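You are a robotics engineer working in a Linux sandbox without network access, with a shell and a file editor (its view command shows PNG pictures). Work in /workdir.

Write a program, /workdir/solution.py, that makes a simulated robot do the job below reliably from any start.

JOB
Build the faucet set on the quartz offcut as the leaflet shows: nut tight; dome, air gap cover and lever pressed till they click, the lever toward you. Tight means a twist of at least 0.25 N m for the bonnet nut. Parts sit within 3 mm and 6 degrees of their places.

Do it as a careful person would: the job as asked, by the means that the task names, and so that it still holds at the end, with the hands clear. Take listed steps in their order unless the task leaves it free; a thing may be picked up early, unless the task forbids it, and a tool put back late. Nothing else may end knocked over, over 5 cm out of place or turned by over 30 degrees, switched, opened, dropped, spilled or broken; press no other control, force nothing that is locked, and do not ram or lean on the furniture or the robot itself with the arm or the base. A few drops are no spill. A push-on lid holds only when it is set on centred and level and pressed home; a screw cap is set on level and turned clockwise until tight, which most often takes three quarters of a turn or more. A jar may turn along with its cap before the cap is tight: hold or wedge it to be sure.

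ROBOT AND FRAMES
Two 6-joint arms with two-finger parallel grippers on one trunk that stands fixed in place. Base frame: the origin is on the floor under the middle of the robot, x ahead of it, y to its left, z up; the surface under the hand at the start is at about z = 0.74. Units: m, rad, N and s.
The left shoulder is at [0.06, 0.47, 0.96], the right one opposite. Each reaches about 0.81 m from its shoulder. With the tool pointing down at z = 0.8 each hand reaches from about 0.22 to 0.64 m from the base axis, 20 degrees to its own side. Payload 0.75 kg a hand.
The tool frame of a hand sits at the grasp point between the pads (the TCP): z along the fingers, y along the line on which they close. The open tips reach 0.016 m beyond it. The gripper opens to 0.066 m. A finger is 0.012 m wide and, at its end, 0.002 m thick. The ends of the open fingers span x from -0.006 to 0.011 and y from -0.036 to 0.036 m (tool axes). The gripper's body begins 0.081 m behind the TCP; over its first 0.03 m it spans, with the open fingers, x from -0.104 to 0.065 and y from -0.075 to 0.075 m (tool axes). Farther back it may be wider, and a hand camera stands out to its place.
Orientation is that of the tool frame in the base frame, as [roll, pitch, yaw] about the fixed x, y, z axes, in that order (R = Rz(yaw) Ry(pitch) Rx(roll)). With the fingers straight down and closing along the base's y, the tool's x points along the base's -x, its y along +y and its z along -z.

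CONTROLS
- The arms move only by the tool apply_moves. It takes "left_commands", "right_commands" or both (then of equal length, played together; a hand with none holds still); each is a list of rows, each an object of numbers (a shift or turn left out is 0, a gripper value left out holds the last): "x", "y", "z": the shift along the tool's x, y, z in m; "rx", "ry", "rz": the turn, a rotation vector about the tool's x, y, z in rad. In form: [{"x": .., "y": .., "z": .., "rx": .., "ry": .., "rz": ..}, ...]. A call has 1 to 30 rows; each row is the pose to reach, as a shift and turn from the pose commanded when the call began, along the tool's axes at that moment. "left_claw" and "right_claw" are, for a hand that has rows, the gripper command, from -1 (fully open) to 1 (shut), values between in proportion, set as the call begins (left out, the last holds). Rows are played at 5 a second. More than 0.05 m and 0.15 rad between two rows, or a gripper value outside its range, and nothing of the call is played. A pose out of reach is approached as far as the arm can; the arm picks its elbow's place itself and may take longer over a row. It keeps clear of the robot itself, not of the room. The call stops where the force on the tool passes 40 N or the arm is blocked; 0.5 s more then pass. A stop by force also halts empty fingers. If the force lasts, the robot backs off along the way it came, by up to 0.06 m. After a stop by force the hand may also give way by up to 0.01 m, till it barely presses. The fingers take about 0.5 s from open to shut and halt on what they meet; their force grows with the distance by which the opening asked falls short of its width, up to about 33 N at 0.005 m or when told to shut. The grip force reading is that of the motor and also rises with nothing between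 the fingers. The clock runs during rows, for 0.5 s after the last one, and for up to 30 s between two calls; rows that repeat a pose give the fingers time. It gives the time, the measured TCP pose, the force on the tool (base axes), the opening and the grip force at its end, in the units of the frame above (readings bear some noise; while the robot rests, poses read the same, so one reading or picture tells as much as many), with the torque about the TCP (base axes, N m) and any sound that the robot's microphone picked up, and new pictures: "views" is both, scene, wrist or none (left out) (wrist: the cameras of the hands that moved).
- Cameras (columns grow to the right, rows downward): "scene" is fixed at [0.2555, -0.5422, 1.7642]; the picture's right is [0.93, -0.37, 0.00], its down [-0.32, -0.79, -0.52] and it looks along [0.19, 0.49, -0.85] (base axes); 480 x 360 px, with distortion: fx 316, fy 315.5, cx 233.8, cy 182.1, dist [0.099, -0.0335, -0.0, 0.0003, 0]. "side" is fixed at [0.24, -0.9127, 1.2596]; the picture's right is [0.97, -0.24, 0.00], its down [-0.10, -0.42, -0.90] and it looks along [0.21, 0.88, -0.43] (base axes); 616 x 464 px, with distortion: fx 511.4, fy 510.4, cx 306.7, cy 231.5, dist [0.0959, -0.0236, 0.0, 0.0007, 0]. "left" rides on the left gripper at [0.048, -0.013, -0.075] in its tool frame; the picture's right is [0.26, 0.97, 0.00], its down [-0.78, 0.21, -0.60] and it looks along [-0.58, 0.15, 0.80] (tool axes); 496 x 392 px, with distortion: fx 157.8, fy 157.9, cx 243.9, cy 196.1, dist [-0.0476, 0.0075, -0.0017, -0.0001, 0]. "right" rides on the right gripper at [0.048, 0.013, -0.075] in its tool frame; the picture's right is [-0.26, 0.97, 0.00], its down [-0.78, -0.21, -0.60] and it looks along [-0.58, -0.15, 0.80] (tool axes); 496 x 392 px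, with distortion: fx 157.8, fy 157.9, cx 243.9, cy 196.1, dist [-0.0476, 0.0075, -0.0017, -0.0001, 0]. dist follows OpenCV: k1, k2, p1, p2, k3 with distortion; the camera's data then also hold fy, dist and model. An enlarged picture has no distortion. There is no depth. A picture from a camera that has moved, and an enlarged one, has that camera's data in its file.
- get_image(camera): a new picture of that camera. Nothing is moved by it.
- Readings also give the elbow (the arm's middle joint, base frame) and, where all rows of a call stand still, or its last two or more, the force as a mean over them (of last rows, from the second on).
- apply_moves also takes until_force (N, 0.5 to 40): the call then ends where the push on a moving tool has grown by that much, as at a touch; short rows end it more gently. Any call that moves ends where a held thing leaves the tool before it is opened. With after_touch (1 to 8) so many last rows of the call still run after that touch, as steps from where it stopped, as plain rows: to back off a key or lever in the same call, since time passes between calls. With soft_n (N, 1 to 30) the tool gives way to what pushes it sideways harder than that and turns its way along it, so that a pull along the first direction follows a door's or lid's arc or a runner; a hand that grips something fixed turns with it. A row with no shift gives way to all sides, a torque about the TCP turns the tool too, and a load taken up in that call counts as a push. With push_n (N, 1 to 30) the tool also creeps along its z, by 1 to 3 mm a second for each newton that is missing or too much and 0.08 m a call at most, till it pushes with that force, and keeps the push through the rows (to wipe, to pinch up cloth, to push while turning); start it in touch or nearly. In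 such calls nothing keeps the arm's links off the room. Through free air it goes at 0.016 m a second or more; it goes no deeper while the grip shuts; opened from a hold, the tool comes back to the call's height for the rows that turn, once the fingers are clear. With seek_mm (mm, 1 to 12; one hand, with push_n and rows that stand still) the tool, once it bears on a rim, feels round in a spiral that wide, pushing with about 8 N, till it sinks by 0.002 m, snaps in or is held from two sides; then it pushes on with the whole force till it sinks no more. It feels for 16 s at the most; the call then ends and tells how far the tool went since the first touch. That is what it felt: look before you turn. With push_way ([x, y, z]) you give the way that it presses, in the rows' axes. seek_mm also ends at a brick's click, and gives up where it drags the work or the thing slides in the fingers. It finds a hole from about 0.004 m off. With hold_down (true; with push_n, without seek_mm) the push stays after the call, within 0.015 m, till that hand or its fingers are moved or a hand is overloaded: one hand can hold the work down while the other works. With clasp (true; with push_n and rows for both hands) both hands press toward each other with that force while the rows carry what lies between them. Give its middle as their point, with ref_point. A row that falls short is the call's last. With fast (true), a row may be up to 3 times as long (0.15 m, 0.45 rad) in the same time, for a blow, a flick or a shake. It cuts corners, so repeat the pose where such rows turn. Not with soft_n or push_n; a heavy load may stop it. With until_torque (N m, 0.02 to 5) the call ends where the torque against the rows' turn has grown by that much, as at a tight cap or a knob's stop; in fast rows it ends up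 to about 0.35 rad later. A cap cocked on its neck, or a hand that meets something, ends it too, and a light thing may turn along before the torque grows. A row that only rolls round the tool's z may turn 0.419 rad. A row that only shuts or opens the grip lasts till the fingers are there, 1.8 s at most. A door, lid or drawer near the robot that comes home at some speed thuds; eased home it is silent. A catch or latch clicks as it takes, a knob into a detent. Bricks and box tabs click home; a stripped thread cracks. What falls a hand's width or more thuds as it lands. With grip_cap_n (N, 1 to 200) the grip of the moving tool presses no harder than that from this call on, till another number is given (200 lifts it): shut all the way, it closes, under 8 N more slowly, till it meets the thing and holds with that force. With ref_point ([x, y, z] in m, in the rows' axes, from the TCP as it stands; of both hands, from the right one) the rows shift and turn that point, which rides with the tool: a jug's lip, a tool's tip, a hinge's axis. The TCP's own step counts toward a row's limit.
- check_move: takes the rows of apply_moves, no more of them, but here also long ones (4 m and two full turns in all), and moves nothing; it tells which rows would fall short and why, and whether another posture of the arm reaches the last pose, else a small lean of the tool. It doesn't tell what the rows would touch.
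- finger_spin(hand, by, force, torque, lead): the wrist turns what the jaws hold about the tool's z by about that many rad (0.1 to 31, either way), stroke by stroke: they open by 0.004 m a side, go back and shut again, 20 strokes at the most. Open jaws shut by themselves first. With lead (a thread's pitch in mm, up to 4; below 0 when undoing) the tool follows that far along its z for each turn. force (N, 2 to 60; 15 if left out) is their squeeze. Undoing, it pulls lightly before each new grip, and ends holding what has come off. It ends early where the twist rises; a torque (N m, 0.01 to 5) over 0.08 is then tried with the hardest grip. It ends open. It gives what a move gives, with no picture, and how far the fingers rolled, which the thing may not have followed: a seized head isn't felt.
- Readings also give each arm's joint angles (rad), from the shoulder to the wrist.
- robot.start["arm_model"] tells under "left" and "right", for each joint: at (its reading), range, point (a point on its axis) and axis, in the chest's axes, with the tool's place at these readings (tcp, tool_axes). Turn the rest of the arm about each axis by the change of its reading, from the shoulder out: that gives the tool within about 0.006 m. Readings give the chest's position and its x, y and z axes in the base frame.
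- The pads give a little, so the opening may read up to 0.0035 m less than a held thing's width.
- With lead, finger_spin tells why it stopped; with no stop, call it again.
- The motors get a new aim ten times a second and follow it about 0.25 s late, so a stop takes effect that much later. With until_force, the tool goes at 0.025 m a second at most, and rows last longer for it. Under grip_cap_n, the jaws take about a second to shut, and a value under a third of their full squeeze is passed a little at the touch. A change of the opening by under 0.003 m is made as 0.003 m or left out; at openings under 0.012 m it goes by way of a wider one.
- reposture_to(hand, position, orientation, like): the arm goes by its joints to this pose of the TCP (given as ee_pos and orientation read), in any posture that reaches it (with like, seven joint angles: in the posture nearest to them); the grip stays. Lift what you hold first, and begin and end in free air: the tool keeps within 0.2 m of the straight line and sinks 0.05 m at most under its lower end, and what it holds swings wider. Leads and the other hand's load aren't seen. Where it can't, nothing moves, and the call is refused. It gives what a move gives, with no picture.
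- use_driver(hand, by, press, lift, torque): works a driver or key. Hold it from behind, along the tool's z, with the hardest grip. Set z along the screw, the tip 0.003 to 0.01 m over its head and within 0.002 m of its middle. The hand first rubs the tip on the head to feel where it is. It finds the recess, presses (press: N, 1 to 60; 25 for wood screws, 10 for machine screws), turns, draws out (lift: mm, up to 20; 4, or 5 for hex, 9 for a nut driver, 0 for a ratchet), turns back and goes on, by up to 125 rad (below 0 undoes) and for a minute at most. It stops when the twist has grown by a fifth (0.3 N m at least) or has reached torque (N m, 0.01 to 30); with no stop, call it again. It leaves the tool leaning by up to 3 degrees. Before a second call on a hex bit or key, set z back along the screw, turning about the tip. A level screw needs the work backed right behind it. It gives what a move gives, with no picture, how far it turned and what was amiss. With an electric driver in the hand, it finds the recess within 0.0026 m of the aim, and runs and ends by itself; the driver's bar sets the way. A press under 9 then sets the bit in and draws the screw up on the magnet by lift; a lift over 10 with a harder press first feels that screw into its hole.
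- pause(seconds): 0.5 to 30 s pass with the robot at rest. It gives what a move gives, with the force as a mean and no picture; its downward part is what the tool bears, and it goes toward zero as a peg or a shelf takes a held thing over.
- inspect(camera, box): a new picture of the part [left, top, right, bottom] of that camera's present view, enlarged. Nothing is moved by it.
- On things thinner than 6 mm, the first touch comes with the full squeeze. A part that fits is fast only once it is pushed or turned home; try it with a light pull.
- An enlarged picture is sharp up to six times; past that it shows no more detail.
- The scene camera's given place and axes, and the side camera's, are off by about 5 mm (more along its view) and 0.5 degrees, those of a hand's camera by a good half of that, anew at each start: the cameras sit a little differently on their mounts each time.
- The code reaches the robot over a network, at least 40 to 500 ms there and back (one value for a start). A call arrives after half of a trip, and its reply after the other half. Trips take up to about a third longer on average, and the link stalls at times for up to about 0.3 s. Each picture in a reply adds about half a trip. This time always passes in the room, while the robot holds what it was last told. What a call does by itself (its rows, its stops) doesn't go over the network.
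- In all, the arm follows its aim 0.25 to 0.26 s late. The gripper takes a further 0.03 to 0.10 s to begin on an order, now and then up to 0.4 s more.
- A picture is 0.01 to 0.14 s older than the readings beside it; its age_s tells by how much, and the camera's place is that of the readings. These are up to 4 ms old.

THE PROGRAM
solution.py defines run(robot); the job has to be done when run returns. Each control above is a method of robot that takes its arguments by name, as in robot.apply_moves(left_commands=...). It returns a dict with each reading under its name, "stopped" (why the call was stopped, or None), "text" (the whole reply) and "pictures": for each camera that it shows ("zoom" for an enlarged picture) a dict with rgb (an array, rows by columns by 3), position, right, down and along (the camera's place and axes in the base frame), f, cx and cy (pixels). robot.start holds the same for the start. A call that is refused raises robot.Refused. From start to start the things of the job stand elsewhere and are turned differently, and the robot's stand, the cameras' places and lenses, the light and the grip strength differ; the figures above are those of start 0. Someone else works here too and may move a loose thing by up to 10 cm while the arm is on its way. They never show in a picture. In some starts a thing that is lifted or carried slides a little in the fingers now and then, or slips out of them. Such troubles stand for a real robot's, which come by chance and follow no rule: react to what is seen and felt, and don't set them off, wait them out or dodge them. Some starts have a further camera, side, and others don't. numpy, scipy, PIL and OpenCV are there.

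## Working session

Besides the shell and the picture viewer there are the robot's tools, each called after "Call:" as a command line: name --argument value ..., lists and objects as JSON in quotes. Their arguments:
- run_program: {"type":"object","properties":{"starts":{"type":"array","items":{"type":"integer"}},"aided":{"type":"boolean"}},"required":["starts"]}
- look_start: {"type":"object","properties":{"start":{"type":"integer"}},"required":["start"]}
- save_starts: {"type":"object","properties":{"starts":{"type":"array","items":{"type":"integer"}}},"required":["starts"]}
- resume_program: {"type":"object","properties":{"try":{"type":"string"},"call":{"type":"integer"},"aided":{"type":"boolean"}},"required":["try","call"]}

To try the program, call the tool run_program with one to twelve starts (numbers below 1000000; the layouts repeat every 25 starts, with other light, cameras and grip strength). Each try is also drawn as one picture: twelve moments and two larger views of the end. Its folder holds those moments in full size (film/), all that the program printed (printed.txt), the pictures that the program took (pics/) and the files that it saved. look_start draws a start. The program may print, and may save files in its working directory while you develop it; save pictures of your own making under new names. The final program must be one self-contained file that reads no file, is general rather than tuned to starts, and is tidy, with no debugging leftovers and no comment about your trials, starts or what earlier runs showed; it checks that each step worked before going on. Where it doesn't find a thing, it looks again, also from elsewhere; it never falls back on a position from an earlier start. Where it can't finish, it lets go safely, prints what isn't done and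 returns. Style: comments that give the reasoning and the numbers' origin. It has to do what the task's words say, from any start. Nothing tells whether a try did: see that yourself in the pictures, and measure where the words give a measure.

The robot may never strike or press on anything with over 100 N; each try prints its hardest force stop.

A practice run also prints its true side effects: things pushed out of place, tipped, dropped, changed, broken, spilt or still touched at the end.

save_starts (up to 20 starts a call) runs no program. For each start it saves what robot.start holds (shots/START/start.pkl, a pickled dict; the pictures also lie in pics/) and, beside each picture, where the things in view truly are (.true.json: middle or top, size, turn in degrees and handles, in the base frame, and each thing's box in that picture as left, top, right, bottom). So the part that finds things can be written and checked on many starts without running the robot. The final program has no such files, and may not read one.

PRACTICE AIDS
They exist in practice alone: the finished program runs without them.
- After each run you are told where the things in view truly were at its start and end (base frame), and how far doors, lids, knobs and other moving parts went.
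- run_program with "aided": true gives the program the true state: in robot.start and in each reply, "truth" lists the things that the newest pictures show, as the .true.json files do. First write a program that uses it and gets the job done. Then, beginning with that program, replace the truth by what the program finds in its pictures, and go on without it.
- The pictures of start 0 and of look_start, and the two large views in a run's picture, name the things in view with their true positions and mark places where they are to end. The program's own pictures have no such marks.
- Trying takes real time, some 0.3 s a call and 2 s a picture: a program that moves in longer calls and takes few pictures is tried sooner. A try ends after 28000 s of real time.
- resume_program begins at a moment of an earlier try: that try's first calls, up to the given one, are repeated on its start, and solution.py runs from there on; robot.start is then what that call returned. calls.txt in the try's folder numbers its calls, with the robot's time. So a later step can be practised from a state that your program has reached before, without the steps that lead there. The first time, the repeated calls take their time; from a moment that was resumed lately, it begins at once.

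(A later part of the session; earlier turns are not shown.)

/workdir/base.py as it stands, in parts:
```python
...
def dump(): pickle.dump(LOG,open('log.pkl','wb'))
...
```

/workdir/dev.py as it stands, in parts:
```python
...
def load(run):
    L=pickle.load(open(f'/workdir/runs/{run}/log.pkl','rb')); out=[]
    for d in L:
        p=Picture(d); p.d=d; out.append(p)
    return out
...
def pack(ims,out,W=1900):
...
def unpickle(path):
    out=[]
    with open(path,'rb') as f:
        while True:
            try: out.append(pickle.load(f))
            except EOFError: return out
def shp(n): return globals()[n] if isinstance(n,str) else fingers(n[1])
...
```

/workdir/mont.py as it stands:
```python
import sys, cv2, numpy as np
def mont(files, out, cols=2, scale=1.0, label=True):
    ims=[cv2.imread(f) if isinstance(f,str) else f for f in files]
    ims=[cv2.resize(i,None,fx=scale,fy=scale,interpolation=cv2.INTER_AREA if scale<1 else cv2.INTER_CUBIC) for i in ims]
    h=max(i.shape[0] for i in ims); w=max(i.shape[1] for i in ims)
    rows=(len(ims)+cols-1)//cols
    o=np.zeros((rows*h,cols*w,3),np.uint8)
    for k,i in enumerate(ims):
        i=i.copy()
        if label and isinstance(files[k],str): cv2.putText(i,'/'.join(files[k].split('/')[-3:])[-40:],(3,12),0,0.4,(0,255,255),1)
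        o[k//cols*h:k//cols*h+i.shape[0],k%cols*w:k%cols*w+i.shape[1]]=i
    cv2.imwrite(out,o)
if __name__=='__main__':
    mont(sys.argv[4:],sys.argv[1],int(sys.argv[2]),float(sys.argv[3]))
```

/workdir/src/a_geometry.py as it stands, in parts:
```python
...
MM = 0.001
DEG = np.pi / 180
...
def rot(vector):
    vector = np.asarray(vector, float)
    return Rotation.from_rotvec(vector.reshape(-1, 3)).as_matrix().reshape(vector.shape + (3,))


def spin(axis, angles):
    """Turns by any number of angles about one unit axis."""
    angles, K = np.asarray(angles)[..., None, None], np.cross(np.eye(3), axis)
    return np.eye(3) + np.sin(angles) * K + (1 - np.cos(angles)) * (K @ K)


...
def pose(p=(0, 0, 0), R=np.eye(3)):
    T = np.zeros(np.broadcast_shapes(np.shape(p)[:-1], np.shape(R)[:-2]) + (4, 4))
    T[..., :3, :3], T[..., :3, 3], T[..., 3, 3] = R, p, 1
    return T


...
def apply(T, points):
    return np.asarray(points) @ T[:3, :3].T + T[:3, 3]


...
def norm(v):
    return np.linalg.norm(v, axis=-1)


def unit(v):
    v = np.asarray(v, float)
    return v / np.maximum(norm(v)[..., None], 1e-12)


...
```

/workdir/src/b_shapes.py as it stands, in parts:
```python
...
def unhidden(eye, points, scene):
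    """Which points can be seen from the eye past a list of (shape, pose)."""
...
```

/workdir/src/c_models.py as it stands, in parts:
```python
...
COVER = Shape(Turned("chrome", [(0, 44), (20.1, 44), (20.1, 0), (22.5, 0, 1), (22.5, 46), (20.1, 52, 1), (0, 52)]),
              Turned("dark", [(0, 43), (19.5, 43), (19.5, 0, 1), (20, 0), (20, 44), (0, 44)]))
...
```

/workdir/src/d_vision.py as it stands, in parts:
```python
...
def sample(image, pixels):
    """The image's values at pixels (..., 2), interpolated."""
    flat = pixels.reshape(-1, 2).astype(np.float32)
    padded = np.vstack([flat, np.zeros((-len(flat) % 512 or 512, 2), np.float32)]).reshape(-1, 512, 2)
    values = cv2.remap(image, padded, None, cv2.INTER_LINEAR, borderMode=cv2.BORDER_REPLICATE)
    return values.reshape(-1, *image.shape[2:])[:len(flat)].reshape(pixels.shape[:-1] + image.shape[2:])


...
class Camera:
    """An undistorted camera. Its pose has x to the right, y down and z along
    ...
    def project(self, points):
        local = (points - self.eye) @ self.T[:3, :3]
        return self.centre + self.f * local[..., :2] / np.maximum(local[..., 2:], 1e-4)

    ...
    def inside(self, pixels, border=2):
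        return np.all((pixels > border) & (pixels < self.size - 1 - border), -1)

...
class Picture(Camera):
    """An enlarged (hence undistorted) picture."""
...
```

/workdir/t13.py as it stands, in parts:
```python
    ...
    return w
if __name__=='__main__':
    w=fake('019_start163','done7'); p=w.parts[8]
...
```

```bash
cd /workdir; cat > t39.py <<'EOF'
from dev import *
# collect pictures with a cover in them
out=[]
for run in sorted(glob.glob('runs/02[0157]*')):
    L=unpickle(run+'/log.pkl')
    for k,d in enumerate(L):
        for n,T in d['items'][:1] if not d['tag'].endswith('identify') else d['items']:
            if n=='COVER' and ('identify' in d['tag'] or 'sight' in d['tag']):
                c=Camera(pose(d['position'],np.column_stack([d['right'],d['down'],d['along']])),d['f'],(d['cx'],d['cy']),(496,392))
                if c.inside(c.project(apply(T,COVER.middle)),20): out.append((run[5:],k,d,T))
pickle.dump(out,open('x/covers.pkl','wb')); print(len(out))
EOF
timeout 500 python t39.py; cat > t40.py <<'EOF'
from dev import *
C=pickle.load(open('x/covers.pkl','rb'))
def pic(d):
    d=dict(d); d['rgb']=cv2.imdecode(d['jpg'],1); p=Picture(d); p.scene=[(shp(n),T) for n,T in d['scene']]; return p
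def unwrap(p,T):
    a=np.arange(0,360,1.)*DEG; z=np.arange(54,-2,-0.4)
    n=spin(Z,a)[...,0]; P=apply(T,(22.5*n+z[:,None,None]*Z)*MM)
    f=np.sum(unit(p.eye-P)*(n@T[:3,:3].T),-1)
    im=sample(p.rgb,p.project(P)); im[f<0.1]=0
    return cv2.cvtColor(im,cv2.COLOR_RGB2BGR)
if __name__=='__main__':
    ims=[]
    for run,k,d,T in C:
        if run in sys.argv[1:]:
            p=pic(d); im=unwrap(p,T); cv2.putText(im,f"{run[-3:]} {d['tag'][:14]} {p.f/norm(p.eye-T[:3,3])/1000:.1f}px/mm",(2,12),0,0.45,(0,255,255),1); ims.append(im)
    pack(ims,'v/a.png',1850)
EOF
timeout 200 python t40.py 027_start263 027_start260 027_start266 027_start254
```

```text
539
```

View /workdir/v/a.png

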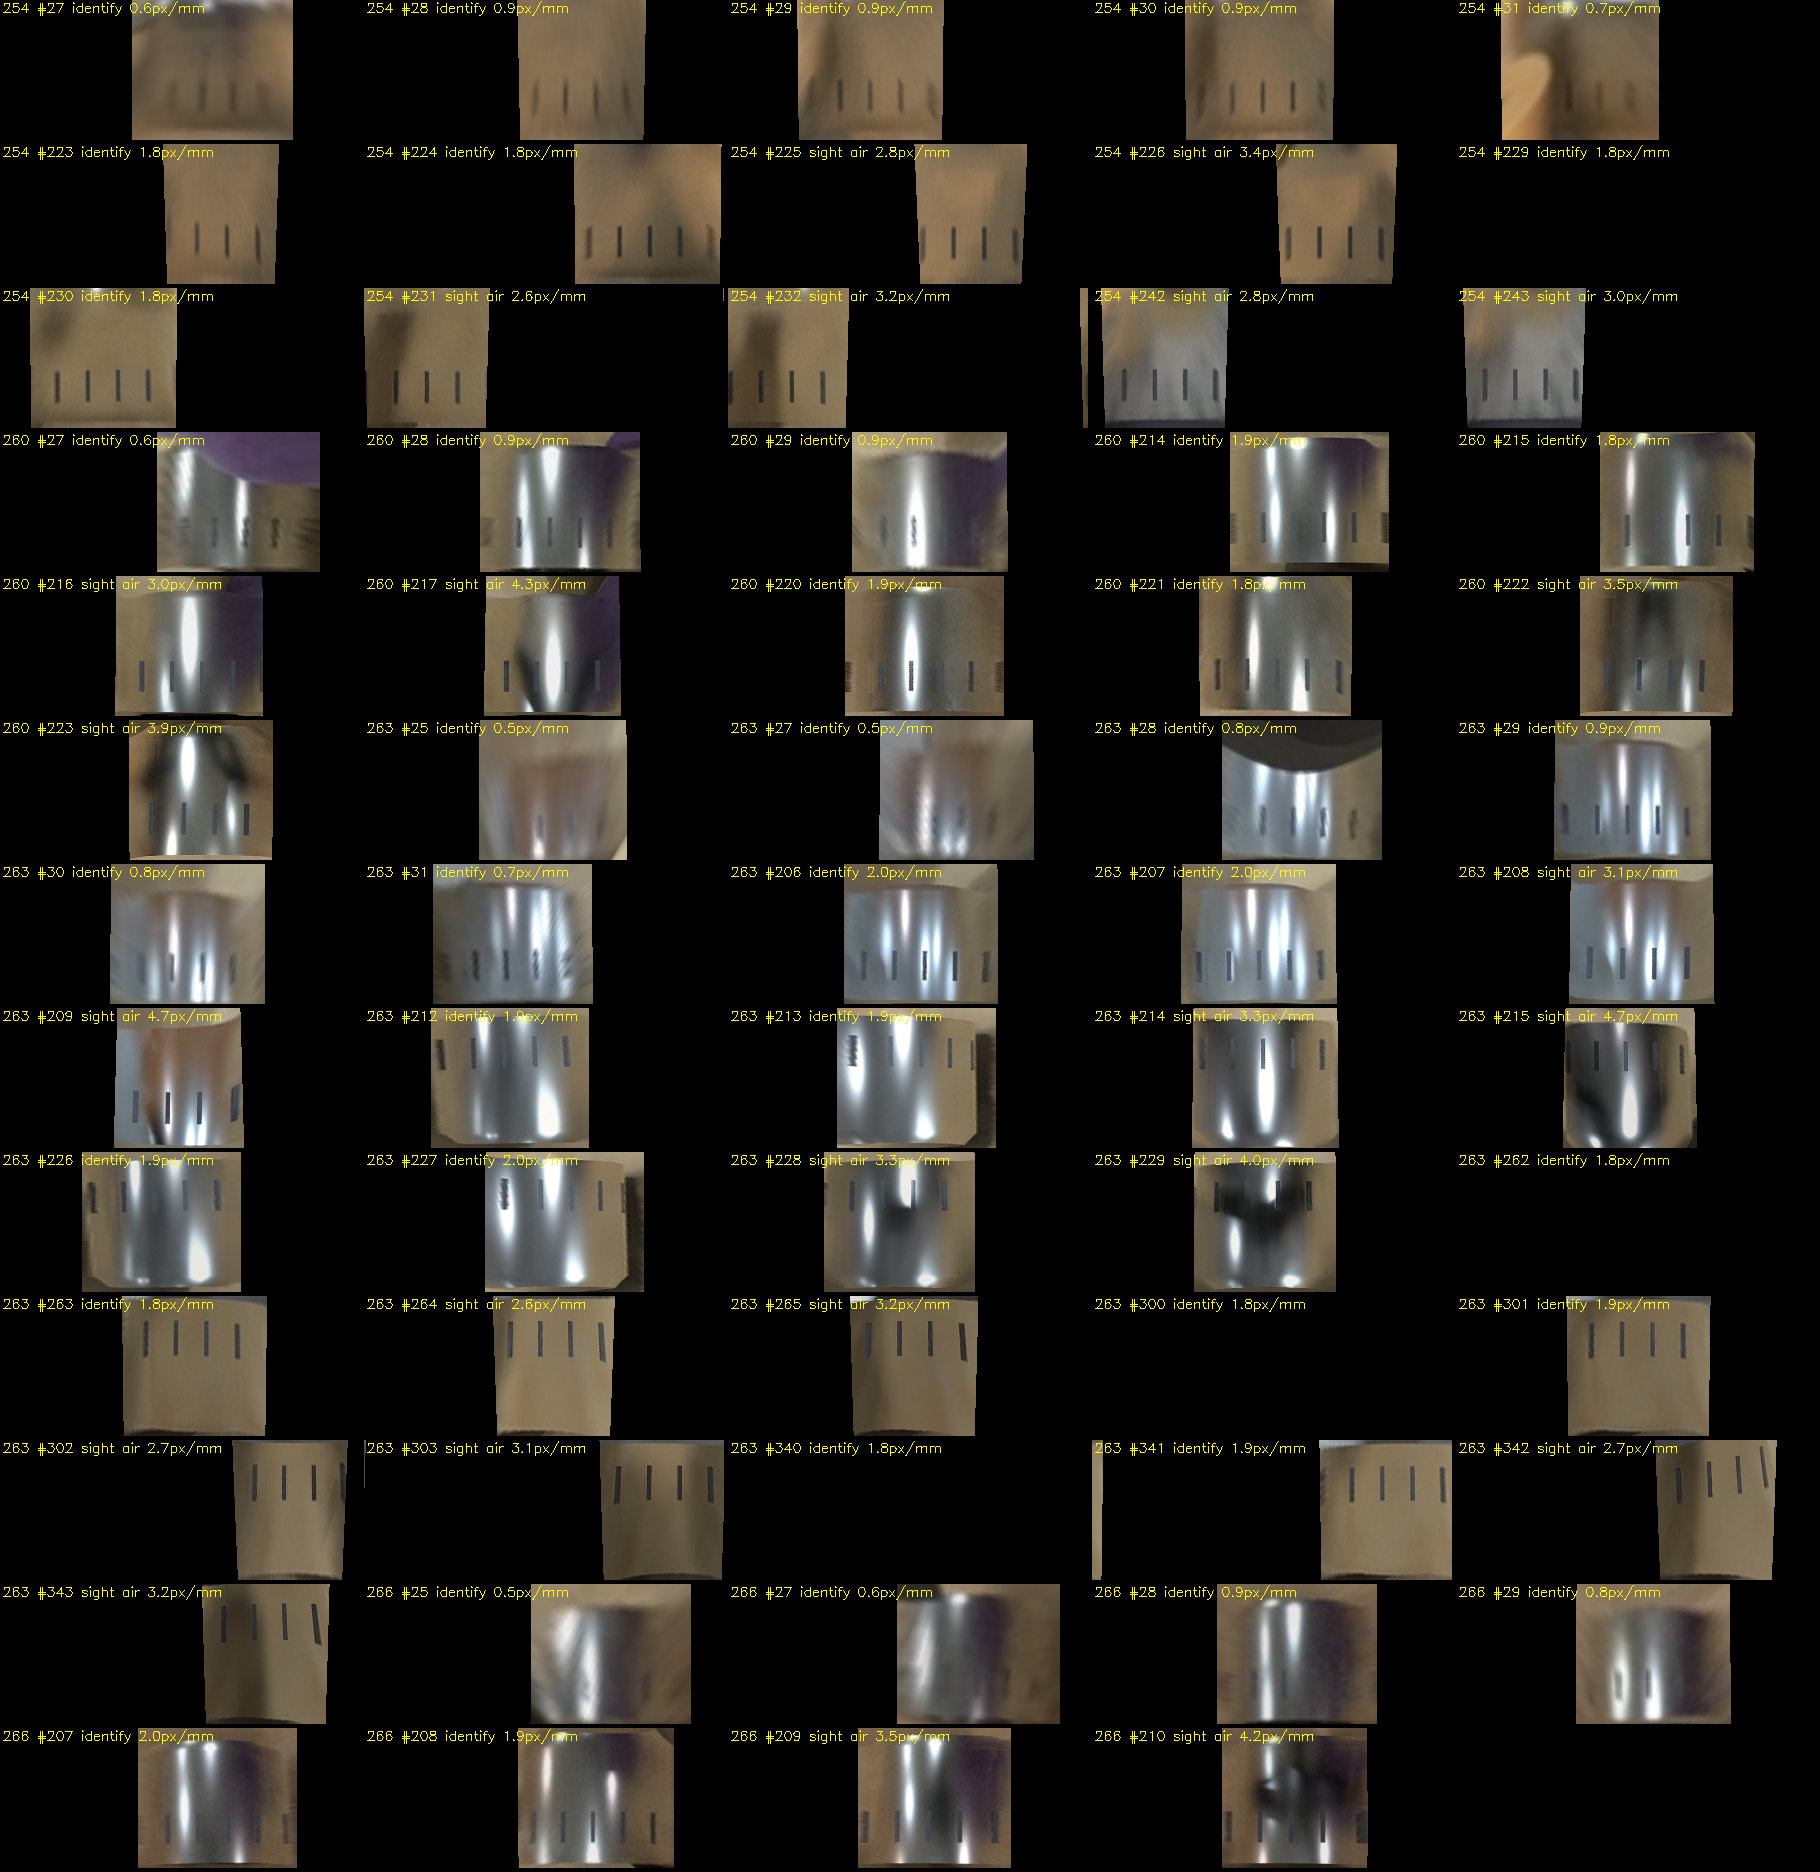

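```bash
cd /workdir; cat > t41.py <<'EOF'
from t40 import *
def vents_shown(pictures, T):
    normals = spin(Z, np.arange(360) * DEG)[..., 0]
    wall = apply(T, (22.5 * normals + np.linspace(11, 19, 7)[:, None, None] * Z) * MM)
    total = 0
    for picture in pictures:
        pixels = picture.project(wall)
        seen = (np.sum(unit(picture.eye - wall) * (normals @ T[:3, :3].T), -1) > 0.25) & picture.inside(pixels)
        seen &= unhidden(picture.eye, wall.reshape(-1, 3), picture.scene).reshape(seen.shape)
        tones = np.log(sample(picture.rgb, pixels) + 12.0).mean(0)
        before, after = (tones - np.roll(tones, k, 0) for k in (5, -5))
        lines = np.sqrt(np.clip(np.sum(before * after, -1), 0, 0.3 ** 2)) * seen.all(0)
        lines = lines.reshape(12, 30).sum(0)
        total += lines.max() - np.median(lines)
    return total
FLIP=pose(52*MM*Z,rot(np.pi*X))
res={}
for run,k,d,T in C:
    p=pic(d); p.scene=[s for s in p.scene if s[0] is not COVER]
    res[run,k]=(d['tag'].split()[1],p.f/norm(p.eye-T[:3,3])/1000,np.arccos(T[2,2])/DEG,vents_shown([p],T),vents_shown([p],T@FLIP))
pickle.dump(res,open('x/vents.pkl','wb'))
close=[(k,v) for k,v in res.items() if v[0]=='identify' and v[1]>1.3]
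print(len(close))
for k,v in sorted(close,key=lambda kv:kv[1][3]-kv[1][4])[:70]: print(k,np.round(v[1:],2))
far=[(k,v) for k,v in res.items() if v[0]=='identify' and v[1]<=1.3]
print(len(far))
for k,v in sorted(far,key=lambda kv:kv[1][3]-kv[1][4])[:20]: print(k,np.round(v[1:],2))
print(np.percentile([v[4] for k,v in close if '263' not in k[0]],[50,90,99,100]))
EOF
timeout 500 python t41.py
```

```text
146
('027_start263', 341) [1.85 4.74 0.03 1.13]
('027_start263', 301) [1.86 4.67 0.03 1.13]
('027_start263', 263) [1.82 5.13 0.06 1.13]
('027_start263', 227) [ 1.96 89.02  0.41  1.08]
('027_start263', 212) [ 1.92 87.83  0.31  0.77]
('027_start263', 213) [ 1.93 87.83  0.37  0.84]
('027_start263', 226) [ 1.92 89.02  0.28  0.72]
('020_start191', 223) [ 1.98 90.37  0.23  0.49]
('025_start232', 241) [1.77 0.8  0.   0.13]
('021_start224', 202) [1.75 0.35 0.   0.1 ]
('020_start188', 218) [ 1.94 90.66  0.56  0.64]
('025_start233', 214) [1.77 0.69 0.   0.07]
('021_start215', 217) [1.79 0.8  0.   0.06]
('020_start187', 232) [1.78 0.15 0.   0.06]
('027_start274', 221) [1.77 0.47 0.   0.04]
('020_start181', 247) [1.81 0.27 0.   0.04]
('027_start272', 200) [1.77 0.44 0.   0.02]
('027_start254', 223) [1.79 0.63 0.   0.02]
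('021_start217', 247) [1.79 0.37 0.   0.02]
('027_start261', 220) [1.8  0.46 0.   0.02]
('025_start237', 224) [1.78 0.37 0.   0.02]
('025_start232', 247) [1.75 0.91 0.   0.01]
('025_start234', 209) [1.81 0.66 0.1  0.11]
('020_start178', 220) [1.78 1.16 0.   0.  ]
('020_start178', 226) [1.78 0.98 0.   0.  ]
('020_start181', 253) [1.81 2.11 0.   0.  ]
('020_start183', 215) [1.8  1.04 0.   0.  ]
('020_start186', 209) [1.71 0.89 0.   0.  ]
('020_start187', 238) [1.79 0.9  0.   0.  ]
('020_start194', 220) [1.74 1.49 0.   0.  ]
('020_start194', 226) [1.78 1.25 0.   0.  ]
('021_start205', 211) [1.73 1.59 0.   0.  ]
('021_start205', 217) [1.78 1.18 0.   0.  ]
('021_start215', 223) [1.81 1.87 0.   0.  ]
('021_start217', 253) [1.81 1.57 0.   0.  ]
('021_start218', 223) [1.76 1.19 0.   0.  ]
('021_start220', 223) [1.76 1.3  0.   0.  ]
('021_start222', 245) [1.74 0.45 0.   0.  ]
('021_start222', 251) [1.79 1.07 0.   0.  ]
('025_start225', 241) [1.76 2.3  0.   0.  ]
('025_start227', 234) [1.8  0.43 0.   0.  ]
('025_start227', 240) [1.79 1.22 0.   0.  ]
('025_start233', 220) [1.75 0.94 0.   0.  ]
('025_start237', 230) [1.78 1.38 0.   0.  ]
('025_start239', 196) [1.76 1.1  0.   0.  ]
('025_start239', 202) [1.82 1.27 0.   0.  ]
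('025_start244', 222) [1.74 1.28 0.   0.  ]
('025_start244', 228) [1.76 1.   0.   0.  ]
('025_start246', 212) [1.74 0.21 0.   0.  ]
('027_start253', 228) [1.82 1.23 0.   0.  ]
('027_start253', 234) [1.77 1.23 0.   0.  ]
('027_start254', 229) [1.78 1.31 0.   0.  ]
('027_start256', 224) [1.85 2.04 0.   0.  ]
('027_start263', 262) [1.81 5.13 0.   0.  ]
('027_start263', 300) [1.8  4.67 0.   0.  ]
('027_start263', 340) [1.8  4.74 0.   0.  ]
('027_start269', 230) [1.74 1.39 0.   0.  ]
('027_start269', 236) [1.77 1.41 0.   0.  ]
('027_start272', 206) [1.78 1.2  0.   0.  ]
('020_start184', 190) [1.82 0.79 0.16 0.15]
('027_start266', 207) [ 1.96 87.52  0.52  0.46]
('021_start220', 217) [1.78 0.96 0.09 0.02]
('027_start260', 214) [ 1.92 89.16  0.66  0.56]
('020_start185', 218) [ 1.95 88.89  0.79  0.62]
('025_start225', 235) [1.87 0.16 0.47 0.3 ]
('027_start260', 220) [ 1.88 87.97  0.55  0.35]
('021_start218', 217) [1.81 0.32 0.28 0.06]
('020_start185', 224) [ 1.92 91.5   0.47  0.24]
('020_start183', 209) [1.8  0.27 0.3  0.05]
('027_start256', 218) [1.84 0.53 0.29 0.04]
196
('020_start185', 29) [ 0.78 86.02  0.2   0.49]
('021_start223', 28) [ 0.81 89.24  0.15  0.33]
('020_start185', 27) [ 0.65 86.02  0.18  0.28]
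('025_start234', 27) [0.5  0.74 0.14 0.18]
('020_start184', 27) [0.51 0.79 0.26 0.3 ]
('020_start191', 25) [ 0.5  87.88  0.18  0.21]
('020_start185', 28) [ 0.9  86.02  0.63  0.66]
('021_start207', 28) [1.03 0.29 0.   0.03]
('027_start266', 28) [ 0.92 86.86  0.47  0.49]
('021_start205', 29) [1.02 1.52 0.   0.01]
('025_start234', 25) [0.49 0.74 0.09 0.1 ]
('020_start178', 28) [0.94 0.88 0.   0.  ]
('020_start181', 17) [0.39 0.22 0.   0.  ]
('020_start181', 19) [0.3  0.22 0.   0.  ]
('020_start181', 28) [0.94 0.22 0.   0.  ]
('020_start187', 17) [0.37 0.63 0.   0.  ]
('020_start187', 28) [0.91 0.63 0.   0.  ]
('020_start194', 28) [0.91 1.15 0.   0.  ]
('021_start205', 19) [0.32 1.52 0.   0.  ]
('021_start207', 244) [0.92 0.85 0.   0.  ]
[0.042 0.304 0.599 0.644]
```

```bash
cd /workdir; cat > t42.py <<'EOF'
from t40 import *
def vents_shown(pictures, T, step=4, sat=0.05, sub=1):
    normals = spin(Z, np.arange(360) * DEG)[..., 0]
    wall = apply(T, (22.5 * normals + np.r_[11.5:19:1.5,25:31:1.2][:, None, None] * Z) * MM)
    total = 0
    for picture in pictures:
        pixels = picture.project(wall)
        seen = (np.sum(unit(picture.eye - wall) * (normals @ T[:3, :3].T), -1) > 0.25) & picture.inside(pixels)
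        seen &= unhidden(picture.eye, wall.reshape(-1, 3), picture.scene).reshape(seen.shape)
        tones = np.log(sample(picture.rgb, pixels) + 12.0).reshape(2,5,360,3).mean(1)
        if sub==2: tones=tones[:1]-tones[1:]
        before, after = (tones - np.roll(tones, k, 1) for k in (step, -step))
        lines = np.sqrt(np.maximum(np.sum(before * after, -1), 0)) * seen.all(0)
        lines = np.maximum(lines[0]-(lines[-1] if sub==1 else 0),0)
        lines = (lines**2/(lines**2+sat**2)).reshape(12, 30).sum(0)
        total += lines.max() - np.median(lines)
    return total
FLIP=pose(52*MM*Z,rot(np.pi*X))
P=[]
for run,k,d,T in C:
    if 'identify' in d['tag'] and d['f']/norm(d['position']-T[:3,3])>1300 and T[2,2]<0.5:
        p=pic(d); p.scene=[s for s in p.scene if s[0] is not COVER]
        P.append((run,k,p,T@FLIP if run=='027_start263' and k>210 else T))
ims=[]
for run,k,p,T in P:
    im=unwrap(p,T); cv2.putText(im,f"{run} {k}",(2,12),0,0.45,(0,255,255),1); ims.append(im)
pack(ims,'v/a.png',1850)
for step in 3,4,5:
  for sat in 0.04,0.08,0.15:
    for sub in 0,1,2:
        r=np.array([(vents_shown([p],T,step,sat,sub),vents_shown([p],T@FLIP,step,sat,sub)) for run,k,p,T in P]); d=np.sort(r[:,0]-r[:,1])
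        print(step,sat,sub,d[:6].round(2),np.median(d).round(2),np.sort(r[:,1])[-3:].round(2))
EOF
timeout 500 python t42.py
```

```text
3 0.04 0 [0.57 0.63 0.71 0.87 0.99 1.37] 1.79 [1.82 2.42 2.45]
3 0.04 1 [0.42 0.75 1.41 1.47 1.49 1.54] 2.04 [1.54 1.81 1.95]
3 0.04 2 [0.37 0.42 0.54 0.75 0.78 0.89] 1.64 [2.01 2.18 2.51]
3 0.08 0 [0.42 0.8  1.02 1.25 1.32 1.36] 2.17 [1.35 1.78 1.96]
3 0.08 1 [0.34 0.98 1.26 1.44 1.46 1.71] 2.3 [1.03 1.26 1.47]
3 0.08 2 [0.42 0.86 1.   1.02 1.03 1.14] 1.75 [1.67 1.72 1.88]
3 0.15 0 [0.21 0.99 1.04 1.18 1.45 1.45] 2.05 [0.91 0.94 1.24]
3 0.15 1 [0.27 1.01 1.13 1.18 1.5  1.51] 2.09 [0.86 0.89 0.9 ]
3 0.15 2 [0.53 0.75 0.84 0.91 1.17 1.27] 1.84 [1.09 1.19 1.36]
4 0.04 0 [-0.34 -0.13 -0.11  0.45  0.77  0.82] 1.68 [2.15 2.18 2.91]
4 0.04 1 [-0.43  0.96  1.03  1.13  1.14  1.22] 1.78 [1.65 1.83 1.88]
4 0.04 2 [-0.49 -0.32 -0.29 -0.07  0.09  0.34] 1.31 [2.14 2.43 2.52]
4 0.08 0 [-0.87  0.31  0.32  0.43  0.69  1.15] 1.82 [1.97 2.08 2.13]
4 0.08 1 [-0.7   0.8   1.15  1.2   1.31  1.43] 1.91 [1.41 1.51 1.64]
4 0.08 2 [0.02 0.11 0.26 0.48 0.54 0.84] 1.72 [1.93 2.01 2.18]
4 0.15 0 [-0.57  0.4   0.71  0.74  0.93  0.94] 1.84 [1.32 1.54 1.7 ]
4 0.15 1 [-0.32  0.83  0.94  1.15  1.38  1.49] 2.02 [1.14 1.17 1.2 ]
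4 0.15 2 [0.5  0.68 0.73 0.84 1.08 1.09] 1.78 [1.42 1.6  1.64]
5 0.04 0 [-0.7  -0.41 -0.36 -0.12  0.24  0.29] 0.98 [2.27 2.83 2.87]
5 0.04 1 [-0.32  0.07  0.33  0.35  0.38  0.46] 1.27 [1.88 1.89 1.9 ]
5 0.04 2 [-0.85 -0.68 -0.41 -0.36 -0.13 -0.08] 0.81 [2.38 2.47 2.76]
5 0.08 0 [-0.58 -0.34 -0.22  0.3   0.37  0.41] 1.48 [2.02 2.36 2.51]
5 0.08 1 [-0.87 -0.03  0.56  0.72  0.79  0.82] 1.48 [1.74 1.74 1.85]
5 0.08 2 [-0.43 -0.4   0.06  0.36  0.48  0.58] 1.44 [2.03 2.04 2.41]
5 0.15 0 [-0.88 -0.15 -0.04  0.01  0.59  0.6 ] 1.49 [1.73 1.83 1.89]
5 0.15 1 [-0.88 -0.19  0.53  0.81  0.87  0.87] 1.68 [1.35 1.6  1.62]
5 0.15 2 [-0.1   0.17  0.2   0.67  0.71  0.72] 1.51 [1.58 1.84 1.92]
```

View /workdir/v/a.png

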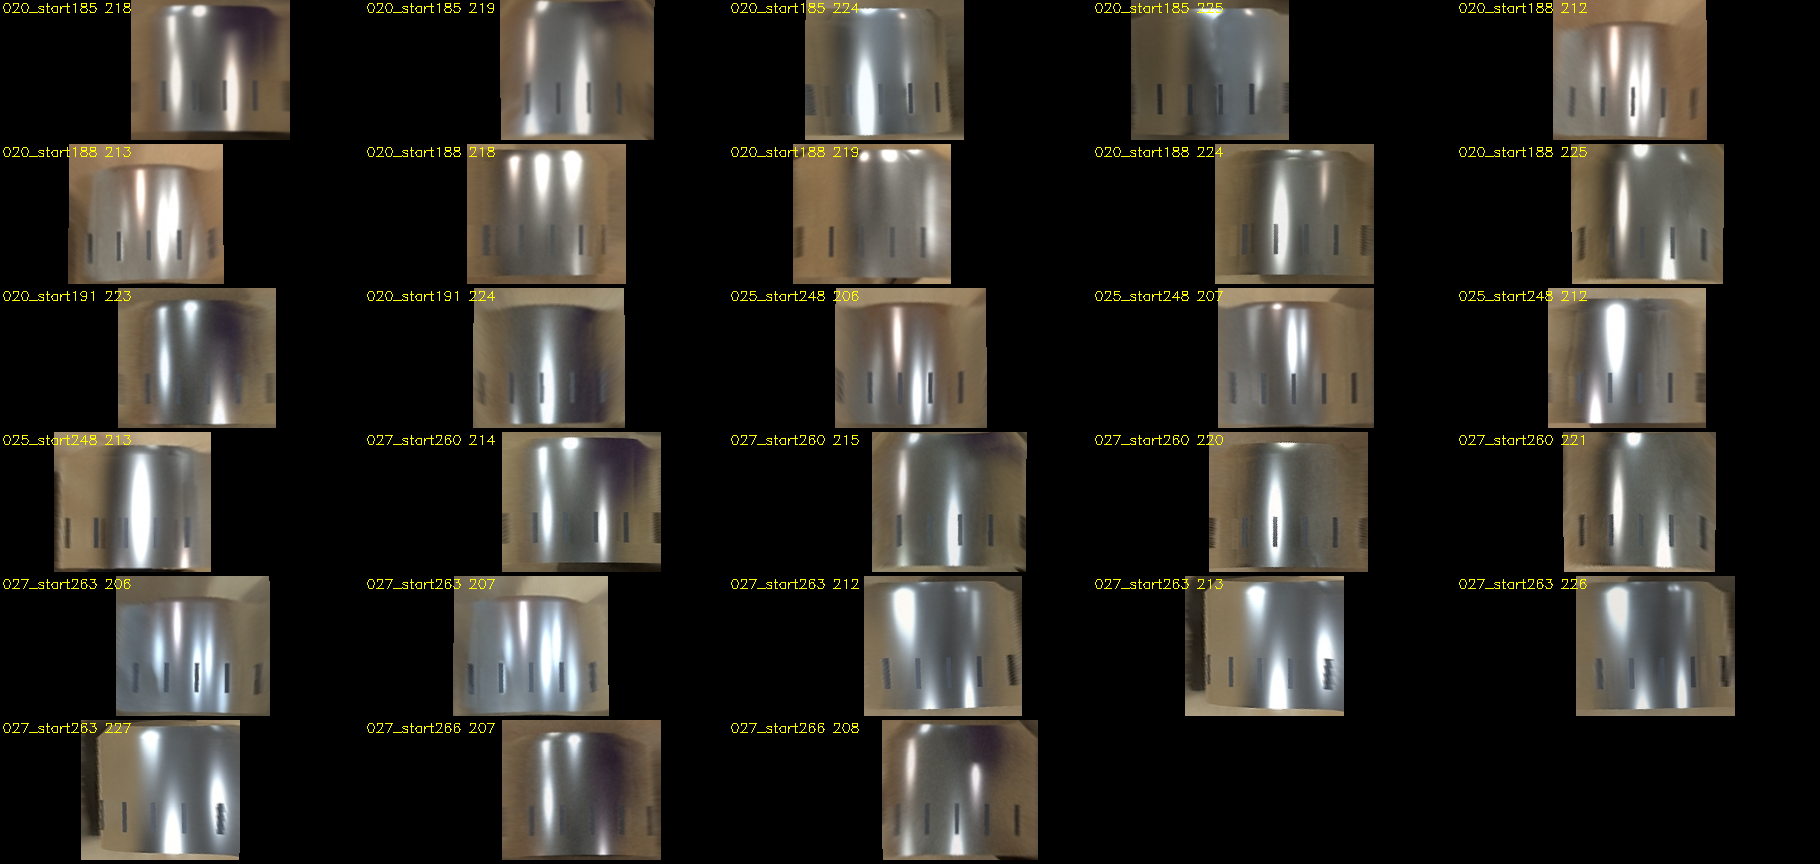

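```bash
cd /workdir; awk -F'[][]' '$2>=770 && $2<=1260' runs/027_start256/notes.txt | grep -v "wiggled" | cut -c1-200 | awk 'NR<40 || NR>62' | head -150
```

```text
[776] at grasp off=[ 0.5  2.7  1.2 10.2 -2.2 -6.5]
[777] gripped width=24.80 wanted=25.80 force=32.90
[779] #253 held soap pump ev=8.72 off=[ -0.   -4.1   0.6  19.4 -25.  -18.2] w=24.80
[779]    plan legs=[(right  23 68 [0.00 -95.00] 90 0.00 4.80)]
[779]    plan legs=[(right  23 68 [0.00 -95.00] 90 0.00 4.80)]
[779]    risky risk=0.13 aside=[False True] tight=[27.4 13.3]
[781] #254 held soap pump ev=5.46 off=[ -1.5  -0.3   3.1  -4.3 -52.   -1.4] w=24.50
[781] #255 seat soap pump ev=11.10 slab=[  1.    0.7  -0.2  -3.9  -1.2 -10.1]
[789] settled off=[-4.   4.2 -0.4  6.9 -1.5  7.9]
[790] down z=14.00 off=[-4.2  3.4  0.6 11.2  2.8  2.8] F=[-3.2 -3.5  3. ]
[791] down z=10.00 off=[-3.4  4.1  3.1 13.5 -5.4  6.1] F=[-3.  -3.2  4.1]
[792] down z=6.00 off=[ -2.6   4.7   7.1   8.7 -12.6   9. ] F=[-6.3 -9.6  8.2]
[793] #256 held soap pump ev=4.98 off=[-0.3 -0.2  0.1  4.4 13.8 -0.9] w=24.50
[793] #257 seat soap pump ev=8.14 slab=[ 0.1  0.4  0.1 -2.8  0.1 -1.9]
[794] #258 held soap pump ev=4.93 off=[-0.2 -0.2 -0.1  4.  18.2 -0.8] w=24.50
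[794] #259 seat soap pump ev=7.97 slab=[ 0.1 -0.   0.  -1.3  0.3 -1. ]
[805] #260 held soap pump ev=4.69 off=[-0.   0.2 -0.1 -0.8 -1.4  5.1] w=24.50
[805] #261 seat soap pump ev=7.67 slab=[-0.  -0.3 -0.3 -2.9 -0.2 -1.6]
[816] #262 held soap pump ev=4.63 off=[ 0.1  0.3 -0.2 -3.  -2.3  2.8] w=24.50
[816] #263 seat soap pump ev=7.85 slab=[-0.2  0.2  0.1 -3.2  1.1 -0.9]
[827] #264 held soap pump ev=4.78 off=[ 0.   0.2 -0.4 -2.7  6.9  3.7] w=24.50
[827] #265 seat soap pump ev=8.73 slab=[-0.9 -0.2  0.9  4.8  2.3  9.9]
[838] #266 held soap pump ev=4.56 off=[-0.3  0.2  0.1 -2.  -3.   5. ] w=24.50
[838] #267 seat soap pump ev=7.91 slab=[0.3 0.2 0.4 3.6 1.6 5.9]
[848] TROUBLE what=the soap pump jams
[851] #268 held soap pump ev=8.96 off=[ 0.5  0.2 -1.3 -1.3 24.3  1.9] w=24.50
[851]    plan legs=[(right  66 67 [0.00 -95.00] 90 0.00 5.30)]
[851]    plan legs=[(right  66 67 [0.00 -95.00] 90 0.00 5.30)]
[853] #269 held soap pump ev=5.27 off=[ -0.5  -0.2   0.9  -3.3 -18.6  -5.5] w=24.50
[853] #270 seat soap pump ev=10.60 slab=[-0.1 -0.3 -0.6 -3.3 -1.4  2.6]
[861] settled off=[-3.9  3.6  0.8  2.8 -2.3  5.3]
[862] down z=14.00 off=[-3.4  4.7  1.4 13.3 -1.3  5. ] F=[-3.9 -4.6  3.8]
[863] down z=10.00 off=[-3.9  5.   3.5  4.  -7.5 13.8] F=[3.7 5.9 4.6]
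[864] #271 held soap pump ev=4.74 off=[ 0.1  0.  -0.2 -1.1  7.9  1.5] w=24.50
[864] #272 seat soap pump ev=7.09 slab=[ 0.1  0.4  0.3  1.1  2.  -6.6]
[875] down z=6.00 off=[ -1.9   5.5   7.4   9.2 -12.1   6. ] F=[ -6.3 -10.2   9.1]
[876] #273 held soap pump ev=4.89 off=[-0.2  0.1  0.2 -2.  -5.7  1.1] w=24.50
[876] #274 seat soap pump ev=9.00 slab=[ 0.5 -0.  -0.  -0.9  0.9 -6.5]
[877] #275 held soap pump ev=5.00 off=[-0.4  0.   0.5  0.6 -9.   1.5] w=24.50
[952] #293 mounted spout ev=8.37 like=1.17 T=[ 2.5  0.7 13.3  1.3 -1.6  0.1]
[952] #294 mounted spout ev=8.37 like=1.17 T=[ 2.5  0.7 13.3  1.3 -1.6  0.1]
[957]    found shape=PUMP like=1.12 ev=8.58 next=[0.92 0.80 0.89] T=[-103.8 -355.1  -46.2   91.6   -2.2]
[957] #295 identify missing=[]
[957] #296 identify missing=[]
[957]    plan legs=[(right  40 51 [0.00 -95.00] 105 0.30 3.70)]
[957]    plan legs=[(right  40 51 [0.00 -95.00] 105 0.30 3.70)]
[959] #297 sight soap pump ev=5.46 like=1.12 off=[  0.7  -0.1  -0.8 -19.3  14.5  10.2]
[961] #298 sight soap pump ev=7.40 like=1.16 off=[-0.4  0.4 -0.5 30.5 46.3  2.4]
[971] at grasp off=[ 0.4  2.9  1.   7.  -1.5 -1.7]
[972] gripped width=24.50 wanted=25.80 force=33.30
[974] #299 held soap pump ev=8.54 off=[-0.   0.4  0.6  1.4  7.7  2.8] w=24.50
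[974]    plan legs=[(right  41 51 [0.00 -95.00] 105 0.00 4.60)]
[974]    plan legs=[(right  41 51 [0.00 -95.00] 105 0.00 4.60)]
[974]    risky risk=0.08 aside=[False True] tight=[25.1 12.2]
[976] #300 held soap pump ev=4.32 off=[ -0.7  -0.   -0.3   0.4 -39.9  -4. ] w=24.50
[976] #301 seat soap pump ev=8.89 slab=[ 0.4  0.8  0.2  0.2 -0.3 -0.2]
[984] settled off=[-4.3  5.   2.1 11.6 -5.   4.2]
[985] down z=14.00 off=[-5.5  3.6 -0.8 -4.9  1.7 13.7] F=[-1.4 -1.4  3. ]
[986] down z=10.00 off=[-4.   3.8  3.1  7.1 -2.6  7. ] F=[-6.5 -9.5  5.2]
[987] down z=6.00 off=[ -1.9   5.8   7.   10.6 -12.1   9.4] F=[-9.6 -9.2  8.2]
[988] #302 held soap pump ev=4.83 off=[ 0.2  0.1 -0.2 -2.   7.   0.5] w=24.50
[988] #303 seat soap pump ev=8.10 slab=[ 0.8 -0.1 -0.1  0.3 -0.2 -5.4]
[989] #304 held soap pump ev=4.80 off=[ 0.4  0.1 -0.8 -3.8 -2.8 -7.5] w=24.50
[989] #305 seat soap pump ev=6.94 slab=[ 0.2  0.1 -0.3 -1.   0.2 -3.3]
[1000] #306 held soap pump ev=5.06 off=[-0.4 -0.1  0.7 -2.2  1.5  3.4] w=24.50
[1000] #307 seat soap pump ev=6.50 slab=[-0.2  0.1  0.  -0.8  0.2  1. ]
[1011] down z=-3.62 off=[ 0.2 -0.8  1.1  3.7  2.7 -8.2] F=[-2.2 -4.7  3.1]
[1012] down z=-13.25 off=[ 0.1 -0.8 -0.4  1.7 -0.3 -1.1] F=[2.5 2.7 3.7]
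[1013] down z=-22.88 off=[ 0.2 -1.   1.  -0.6  2.5 -2. ] F=[ -5.7 -10.9   3.4]
[1014] down z=-32.50 off=[  0.8  -0.4   4.    6.6  -8.9 -10.2] F=[-0.6 -1.6  6.8]
[1015] press N=5.00 z=31.62 F=[1.9 0.5 4.2] w=24.50
[1016] press N=10.00 z=31.54 F=[5.6 4.8 7.6] w=24.50
[1020]    risky risk=-0.02 aside=[True False] tight=[11.4 40. ]
[1022] #308 seat soap pump ev=6.50 slab=[-0.4 -0.6 -0.3  1.4 -1.1  3.7]
[1024] #309 seat soap pump ev=11.80 slab=[-0.7  0.7  0.9 -1.4  0.2  1.6]
[1024] #310 mounted soap pump ev=6.96 like=1.12 T=[ -0.    1.1 -30.7   1.5  -1.2 104.2]
[1024] #311 mounted soap pump ev=6.96 like=1.12 T=[ -0.    1.1 -30.7   1.5  -1.2 104.2]
[1024] swivel arm=right turn=-104.21
[1036] at grasp off=[-2.3  4.1  2.3  4.9 -8.2  2.9]
[1036] TROUBLE what=the hand doesn't get to the soap pump
[1040] #312 seat spout ev=8.99 slab=[-1.1 -0.9 -0.2 -1.6  2.2  1.9]
[1042] #313 seat spout ev=8.36 slab=[ 0.8  0.   0.2 -0.9 -1.3 -3. ]
[1042] #314 mounted spout ev=10.90 like=1.22 T=[ 2.3 -0.5 14.4  0.3 -1.4  0. ]
[1042] #315 mounted spout ev=10.90 like=1.22 T=[ 2.3 -0.5 14.4  0.3 -1.4  0. ]
[1044] #316 seat soap pump ev=6.60 slab=[ 0.5  0.5 -0.1  2.2 -2.9  0.4]
[1046] #317 seat soap pump ev=12.06 slab=[ 0.5  0.6  1.  -1.1  1.3 -1.6]
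[1046] #318 mounted soap pump ev=7.03 like=1.10 T=[  0.2   1.  -31.2   1.2  -1.3 104.3]
[1046] #319 mounted soap pump ev=7.03 like=1.10 T=[  0.2   1.  -31.2   1.2  -1.3 104.3]
[1046] swivel arm=right turn=-104.29
[1058] at grasp off=[-3.2  3.1  0.2 -2.2  1.8  3.7]
[1059] gripped width=23.20 wanted=25.80 force=10.40
[1071] #320 seat soap pump ev=6.90 slab=[-0.2 -1.4  0.5 -1.4 -1.6  1.2]
[1073] #321 seat soap pump ev=8.52 slab=[-0.5  0.7  0.2  1.3 -1.2  5.9]
[1073] #322 mounted soap pump ev=6.64 like=1.14 T=[  0.7  -0.7 -30.6  -0.3  -1.9  -6.7]
[1073] #323 mounted soap pump ev=6.64 like=1.14 T=[  0.7  -0.7 -30.6  -0.3  -1.9  -6.7]
[1073] swivel arm=right turn=6.72
[1085] at grasp off=[-3.   2.5 -1.  -0.6  3.3  7.3]
[1086] gripped width=23.20 wanted=25.80 force=9.30
[1094] #324 seat soap pump ev=7.19 slab=[ 0.1 -0.7  0.4  1.3 -2.9  0.5]
[1096] #325 seat soap pump ev=9.80 slab=[-0.   0.7  0.3  1.2 -1.8 -1.7]
[1096] #326 mounted soap pump ev=7.37 like=1.11 T=[  2.4   0.2 -32.3  -0.2  -1.3   8.2]
[1096] #327 mounted soap pump ev=7.37 like=1.11 T=[  2.4   0.2 -32.3  -0.2  -1.3   8.2]
[1096] swivel arm=right turn=-8.25
[1108] at grasp off=[-4.1  0.  -1.7 -9.9  4.7  3.4]
[1109] gripped width=23.60 wanted=25.80 force=10.20
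[1117] #328 seat soap pump ev=6.31 slab=[-0.1 -0.3  0.3  0.4 -2.1 -1.2]
[1119] #329 seat soap pump ev=8.34 slab=[ 0.3  0.8  0.3  1.4 -2.7 -0.9]
[1119] #330 mounted soap pump ev=6.08 like=1.16 T=[  0.2  -1.  -30.9  -1.2  -0.7  -5.9]
[1119] #331 mounted soap pump ev=6.08 like=1.16 T=[  0.2  -1.  -30.9  -1.2  -0.7  -5.9]
[1119] swivel arm=right turn=5.94
[1131] at grasp off=[-4.1  3.2 -1.1  3.3  4.8  3.5]
[1131] TROUBLE what=the hand doesn't get to the soap pump
[1135] #332 seat spout ev=8.61 slab=[-1.  -1.3  0.1 -0.2  1.9  0.4]
[1137] #333 seat spout ev=7.95 slab=[ 0.2  0.3  0.1  1.1 -1.2  3. ]
[1137] #334 mounted spout ev=10.13 like=1.24 T=[ 2.5 -0.1 13.9  0.2 -1.6 -0.3]
[1137] #335 mounted spout ev=10.13 like=1.24 T=[ 2.5 -0.1 13.9  0.2 -1.6 -0.3]
[1139] #336 seat soap pump ev=6.79 slab=[ 0.5  0.5  0.3  1.6 -2.8  0.5]
[1141] #337 seat soap pump ev=8.45 slab=[ 0.1  0.2  0.4  1.4 -1.7 -2.9]
[1141] #338 mounted soap pump ev=5.58 like=1.16 T=[  0.7  -0.3 -31.2  -0.5  -1.   -6.7]
[1141] #339 mounted soap pump ev=5.58 like=1.16 T=[  0.7  -0.3 -31.2  -0.5  -1.   -6.7]
[1141] swivel arm=right turn=6.65
[1153] at grasp off=[-2.6  2.7 -0.7  5.1  0.1  1.6]
[1154] gripped width=23.60 wanted=25.80 force=9.60
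[1160] #340 seat soap pump ev=6.85 slab=[ 0.2 -1.1  0.2 -2.  -2.2 -1.8]
[1162] #341 seat soap pump ev=9.83 slab=[ 0.   1.2  0.2 -0.4 -1.6  0.1]
[1162] #342 mounted soap pump ev=7.46 like=1.10 T=[  2.5   0.5 -32.1   0.   -1.6   9.5]
[1162] #343 mounted soap pump ev=7.46 like=1.10 T=[  2.5   0.5 -32.1   0.   -1.6   9.5]
[1162] swivel arm=right turn=-9.46
[1174] at grasp off=[-2.9  2.5 -1.4  5.4  1.   4.5]
[1175] gripped width=23.20 wanted=25.80 force=10.50
[1182] #344 seat soap pump ev=6.61 slab=[ 0.5 -0.7  0.2  0.6 -2.   0.7]
[1184] #345 seat soap pump ev=8.35 slab=[-0.7  0.5  0.3 -0.  -2.2 -1.4]
[1184] #346 mounted soap pump ev=6.54 like=1.17 T=[  0.5  -1.4 -30.8  -1.2  -1.2  -8.6]
[1184] #347 mounted soap pump ev=6.54 like=1.17 T=[  0.5  -1.4 -30.8  -1.2  -1.2  -8.6]
[1184] swivel arm=right turn=8.58
[1196] at grasp off=[-1.5  2.2 -0.7  0.7 -5.9  5.6]
[1197] gripped width=23.60 wanted=25.80 force=9.60
[1205] #348 seat soap pump ev=6.54 slab=[ 0.5 -0.6  0.5 -1.6 -1.9 -0.4]
[1207] #349 seat soap pump ev=9.91 slab=[ 0.1  0.5  0.6  0.  -1.6 -0.5]
[1207] #350 mounted soap pump ev=7.05 like=1.13 T=[  1.3  -0.7 -31.2  -0.8  -1.4   8.5]
[1207] #351 mounted soap pump ev=7.05 like=1.13 T=[  1.3  -0.7 -31.2  -0.8  -1.4   8.5]
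[1207] swivel arm=right turn=-8.56
[1218] at grasp off=[-0.7  1.   0.8 -4.3 -5.2  5.6]
[1219] gripped width=23.20 wanted=25.80 force=10.10
[1225] #352 seat soap pump ev=7.16 slab=[-0.1 -0.6  0.4 -1.  -1.8  2.6]
[1227] #353 seat soap pump ev=9.10 slab=[-0.   0.7  0.1  0.9 -0.9 -1.3]
[1227] #354 mounted soap pump ev=6.81 like=1.16 T=[  1.4  -0.5 -31.   -0.8  -1.7  -6.6]
[1227] #355 mounted soap pump ev=6.81 like=1.16 T=[  1.4  -0.5 -31.   -0.8  -1.7  -6.6]
[1227] swivel arm=right turn=6.57
[1239] at grasp off=[-2.3  0.1 -2.5 -0.3  1.1 -1.5]
```

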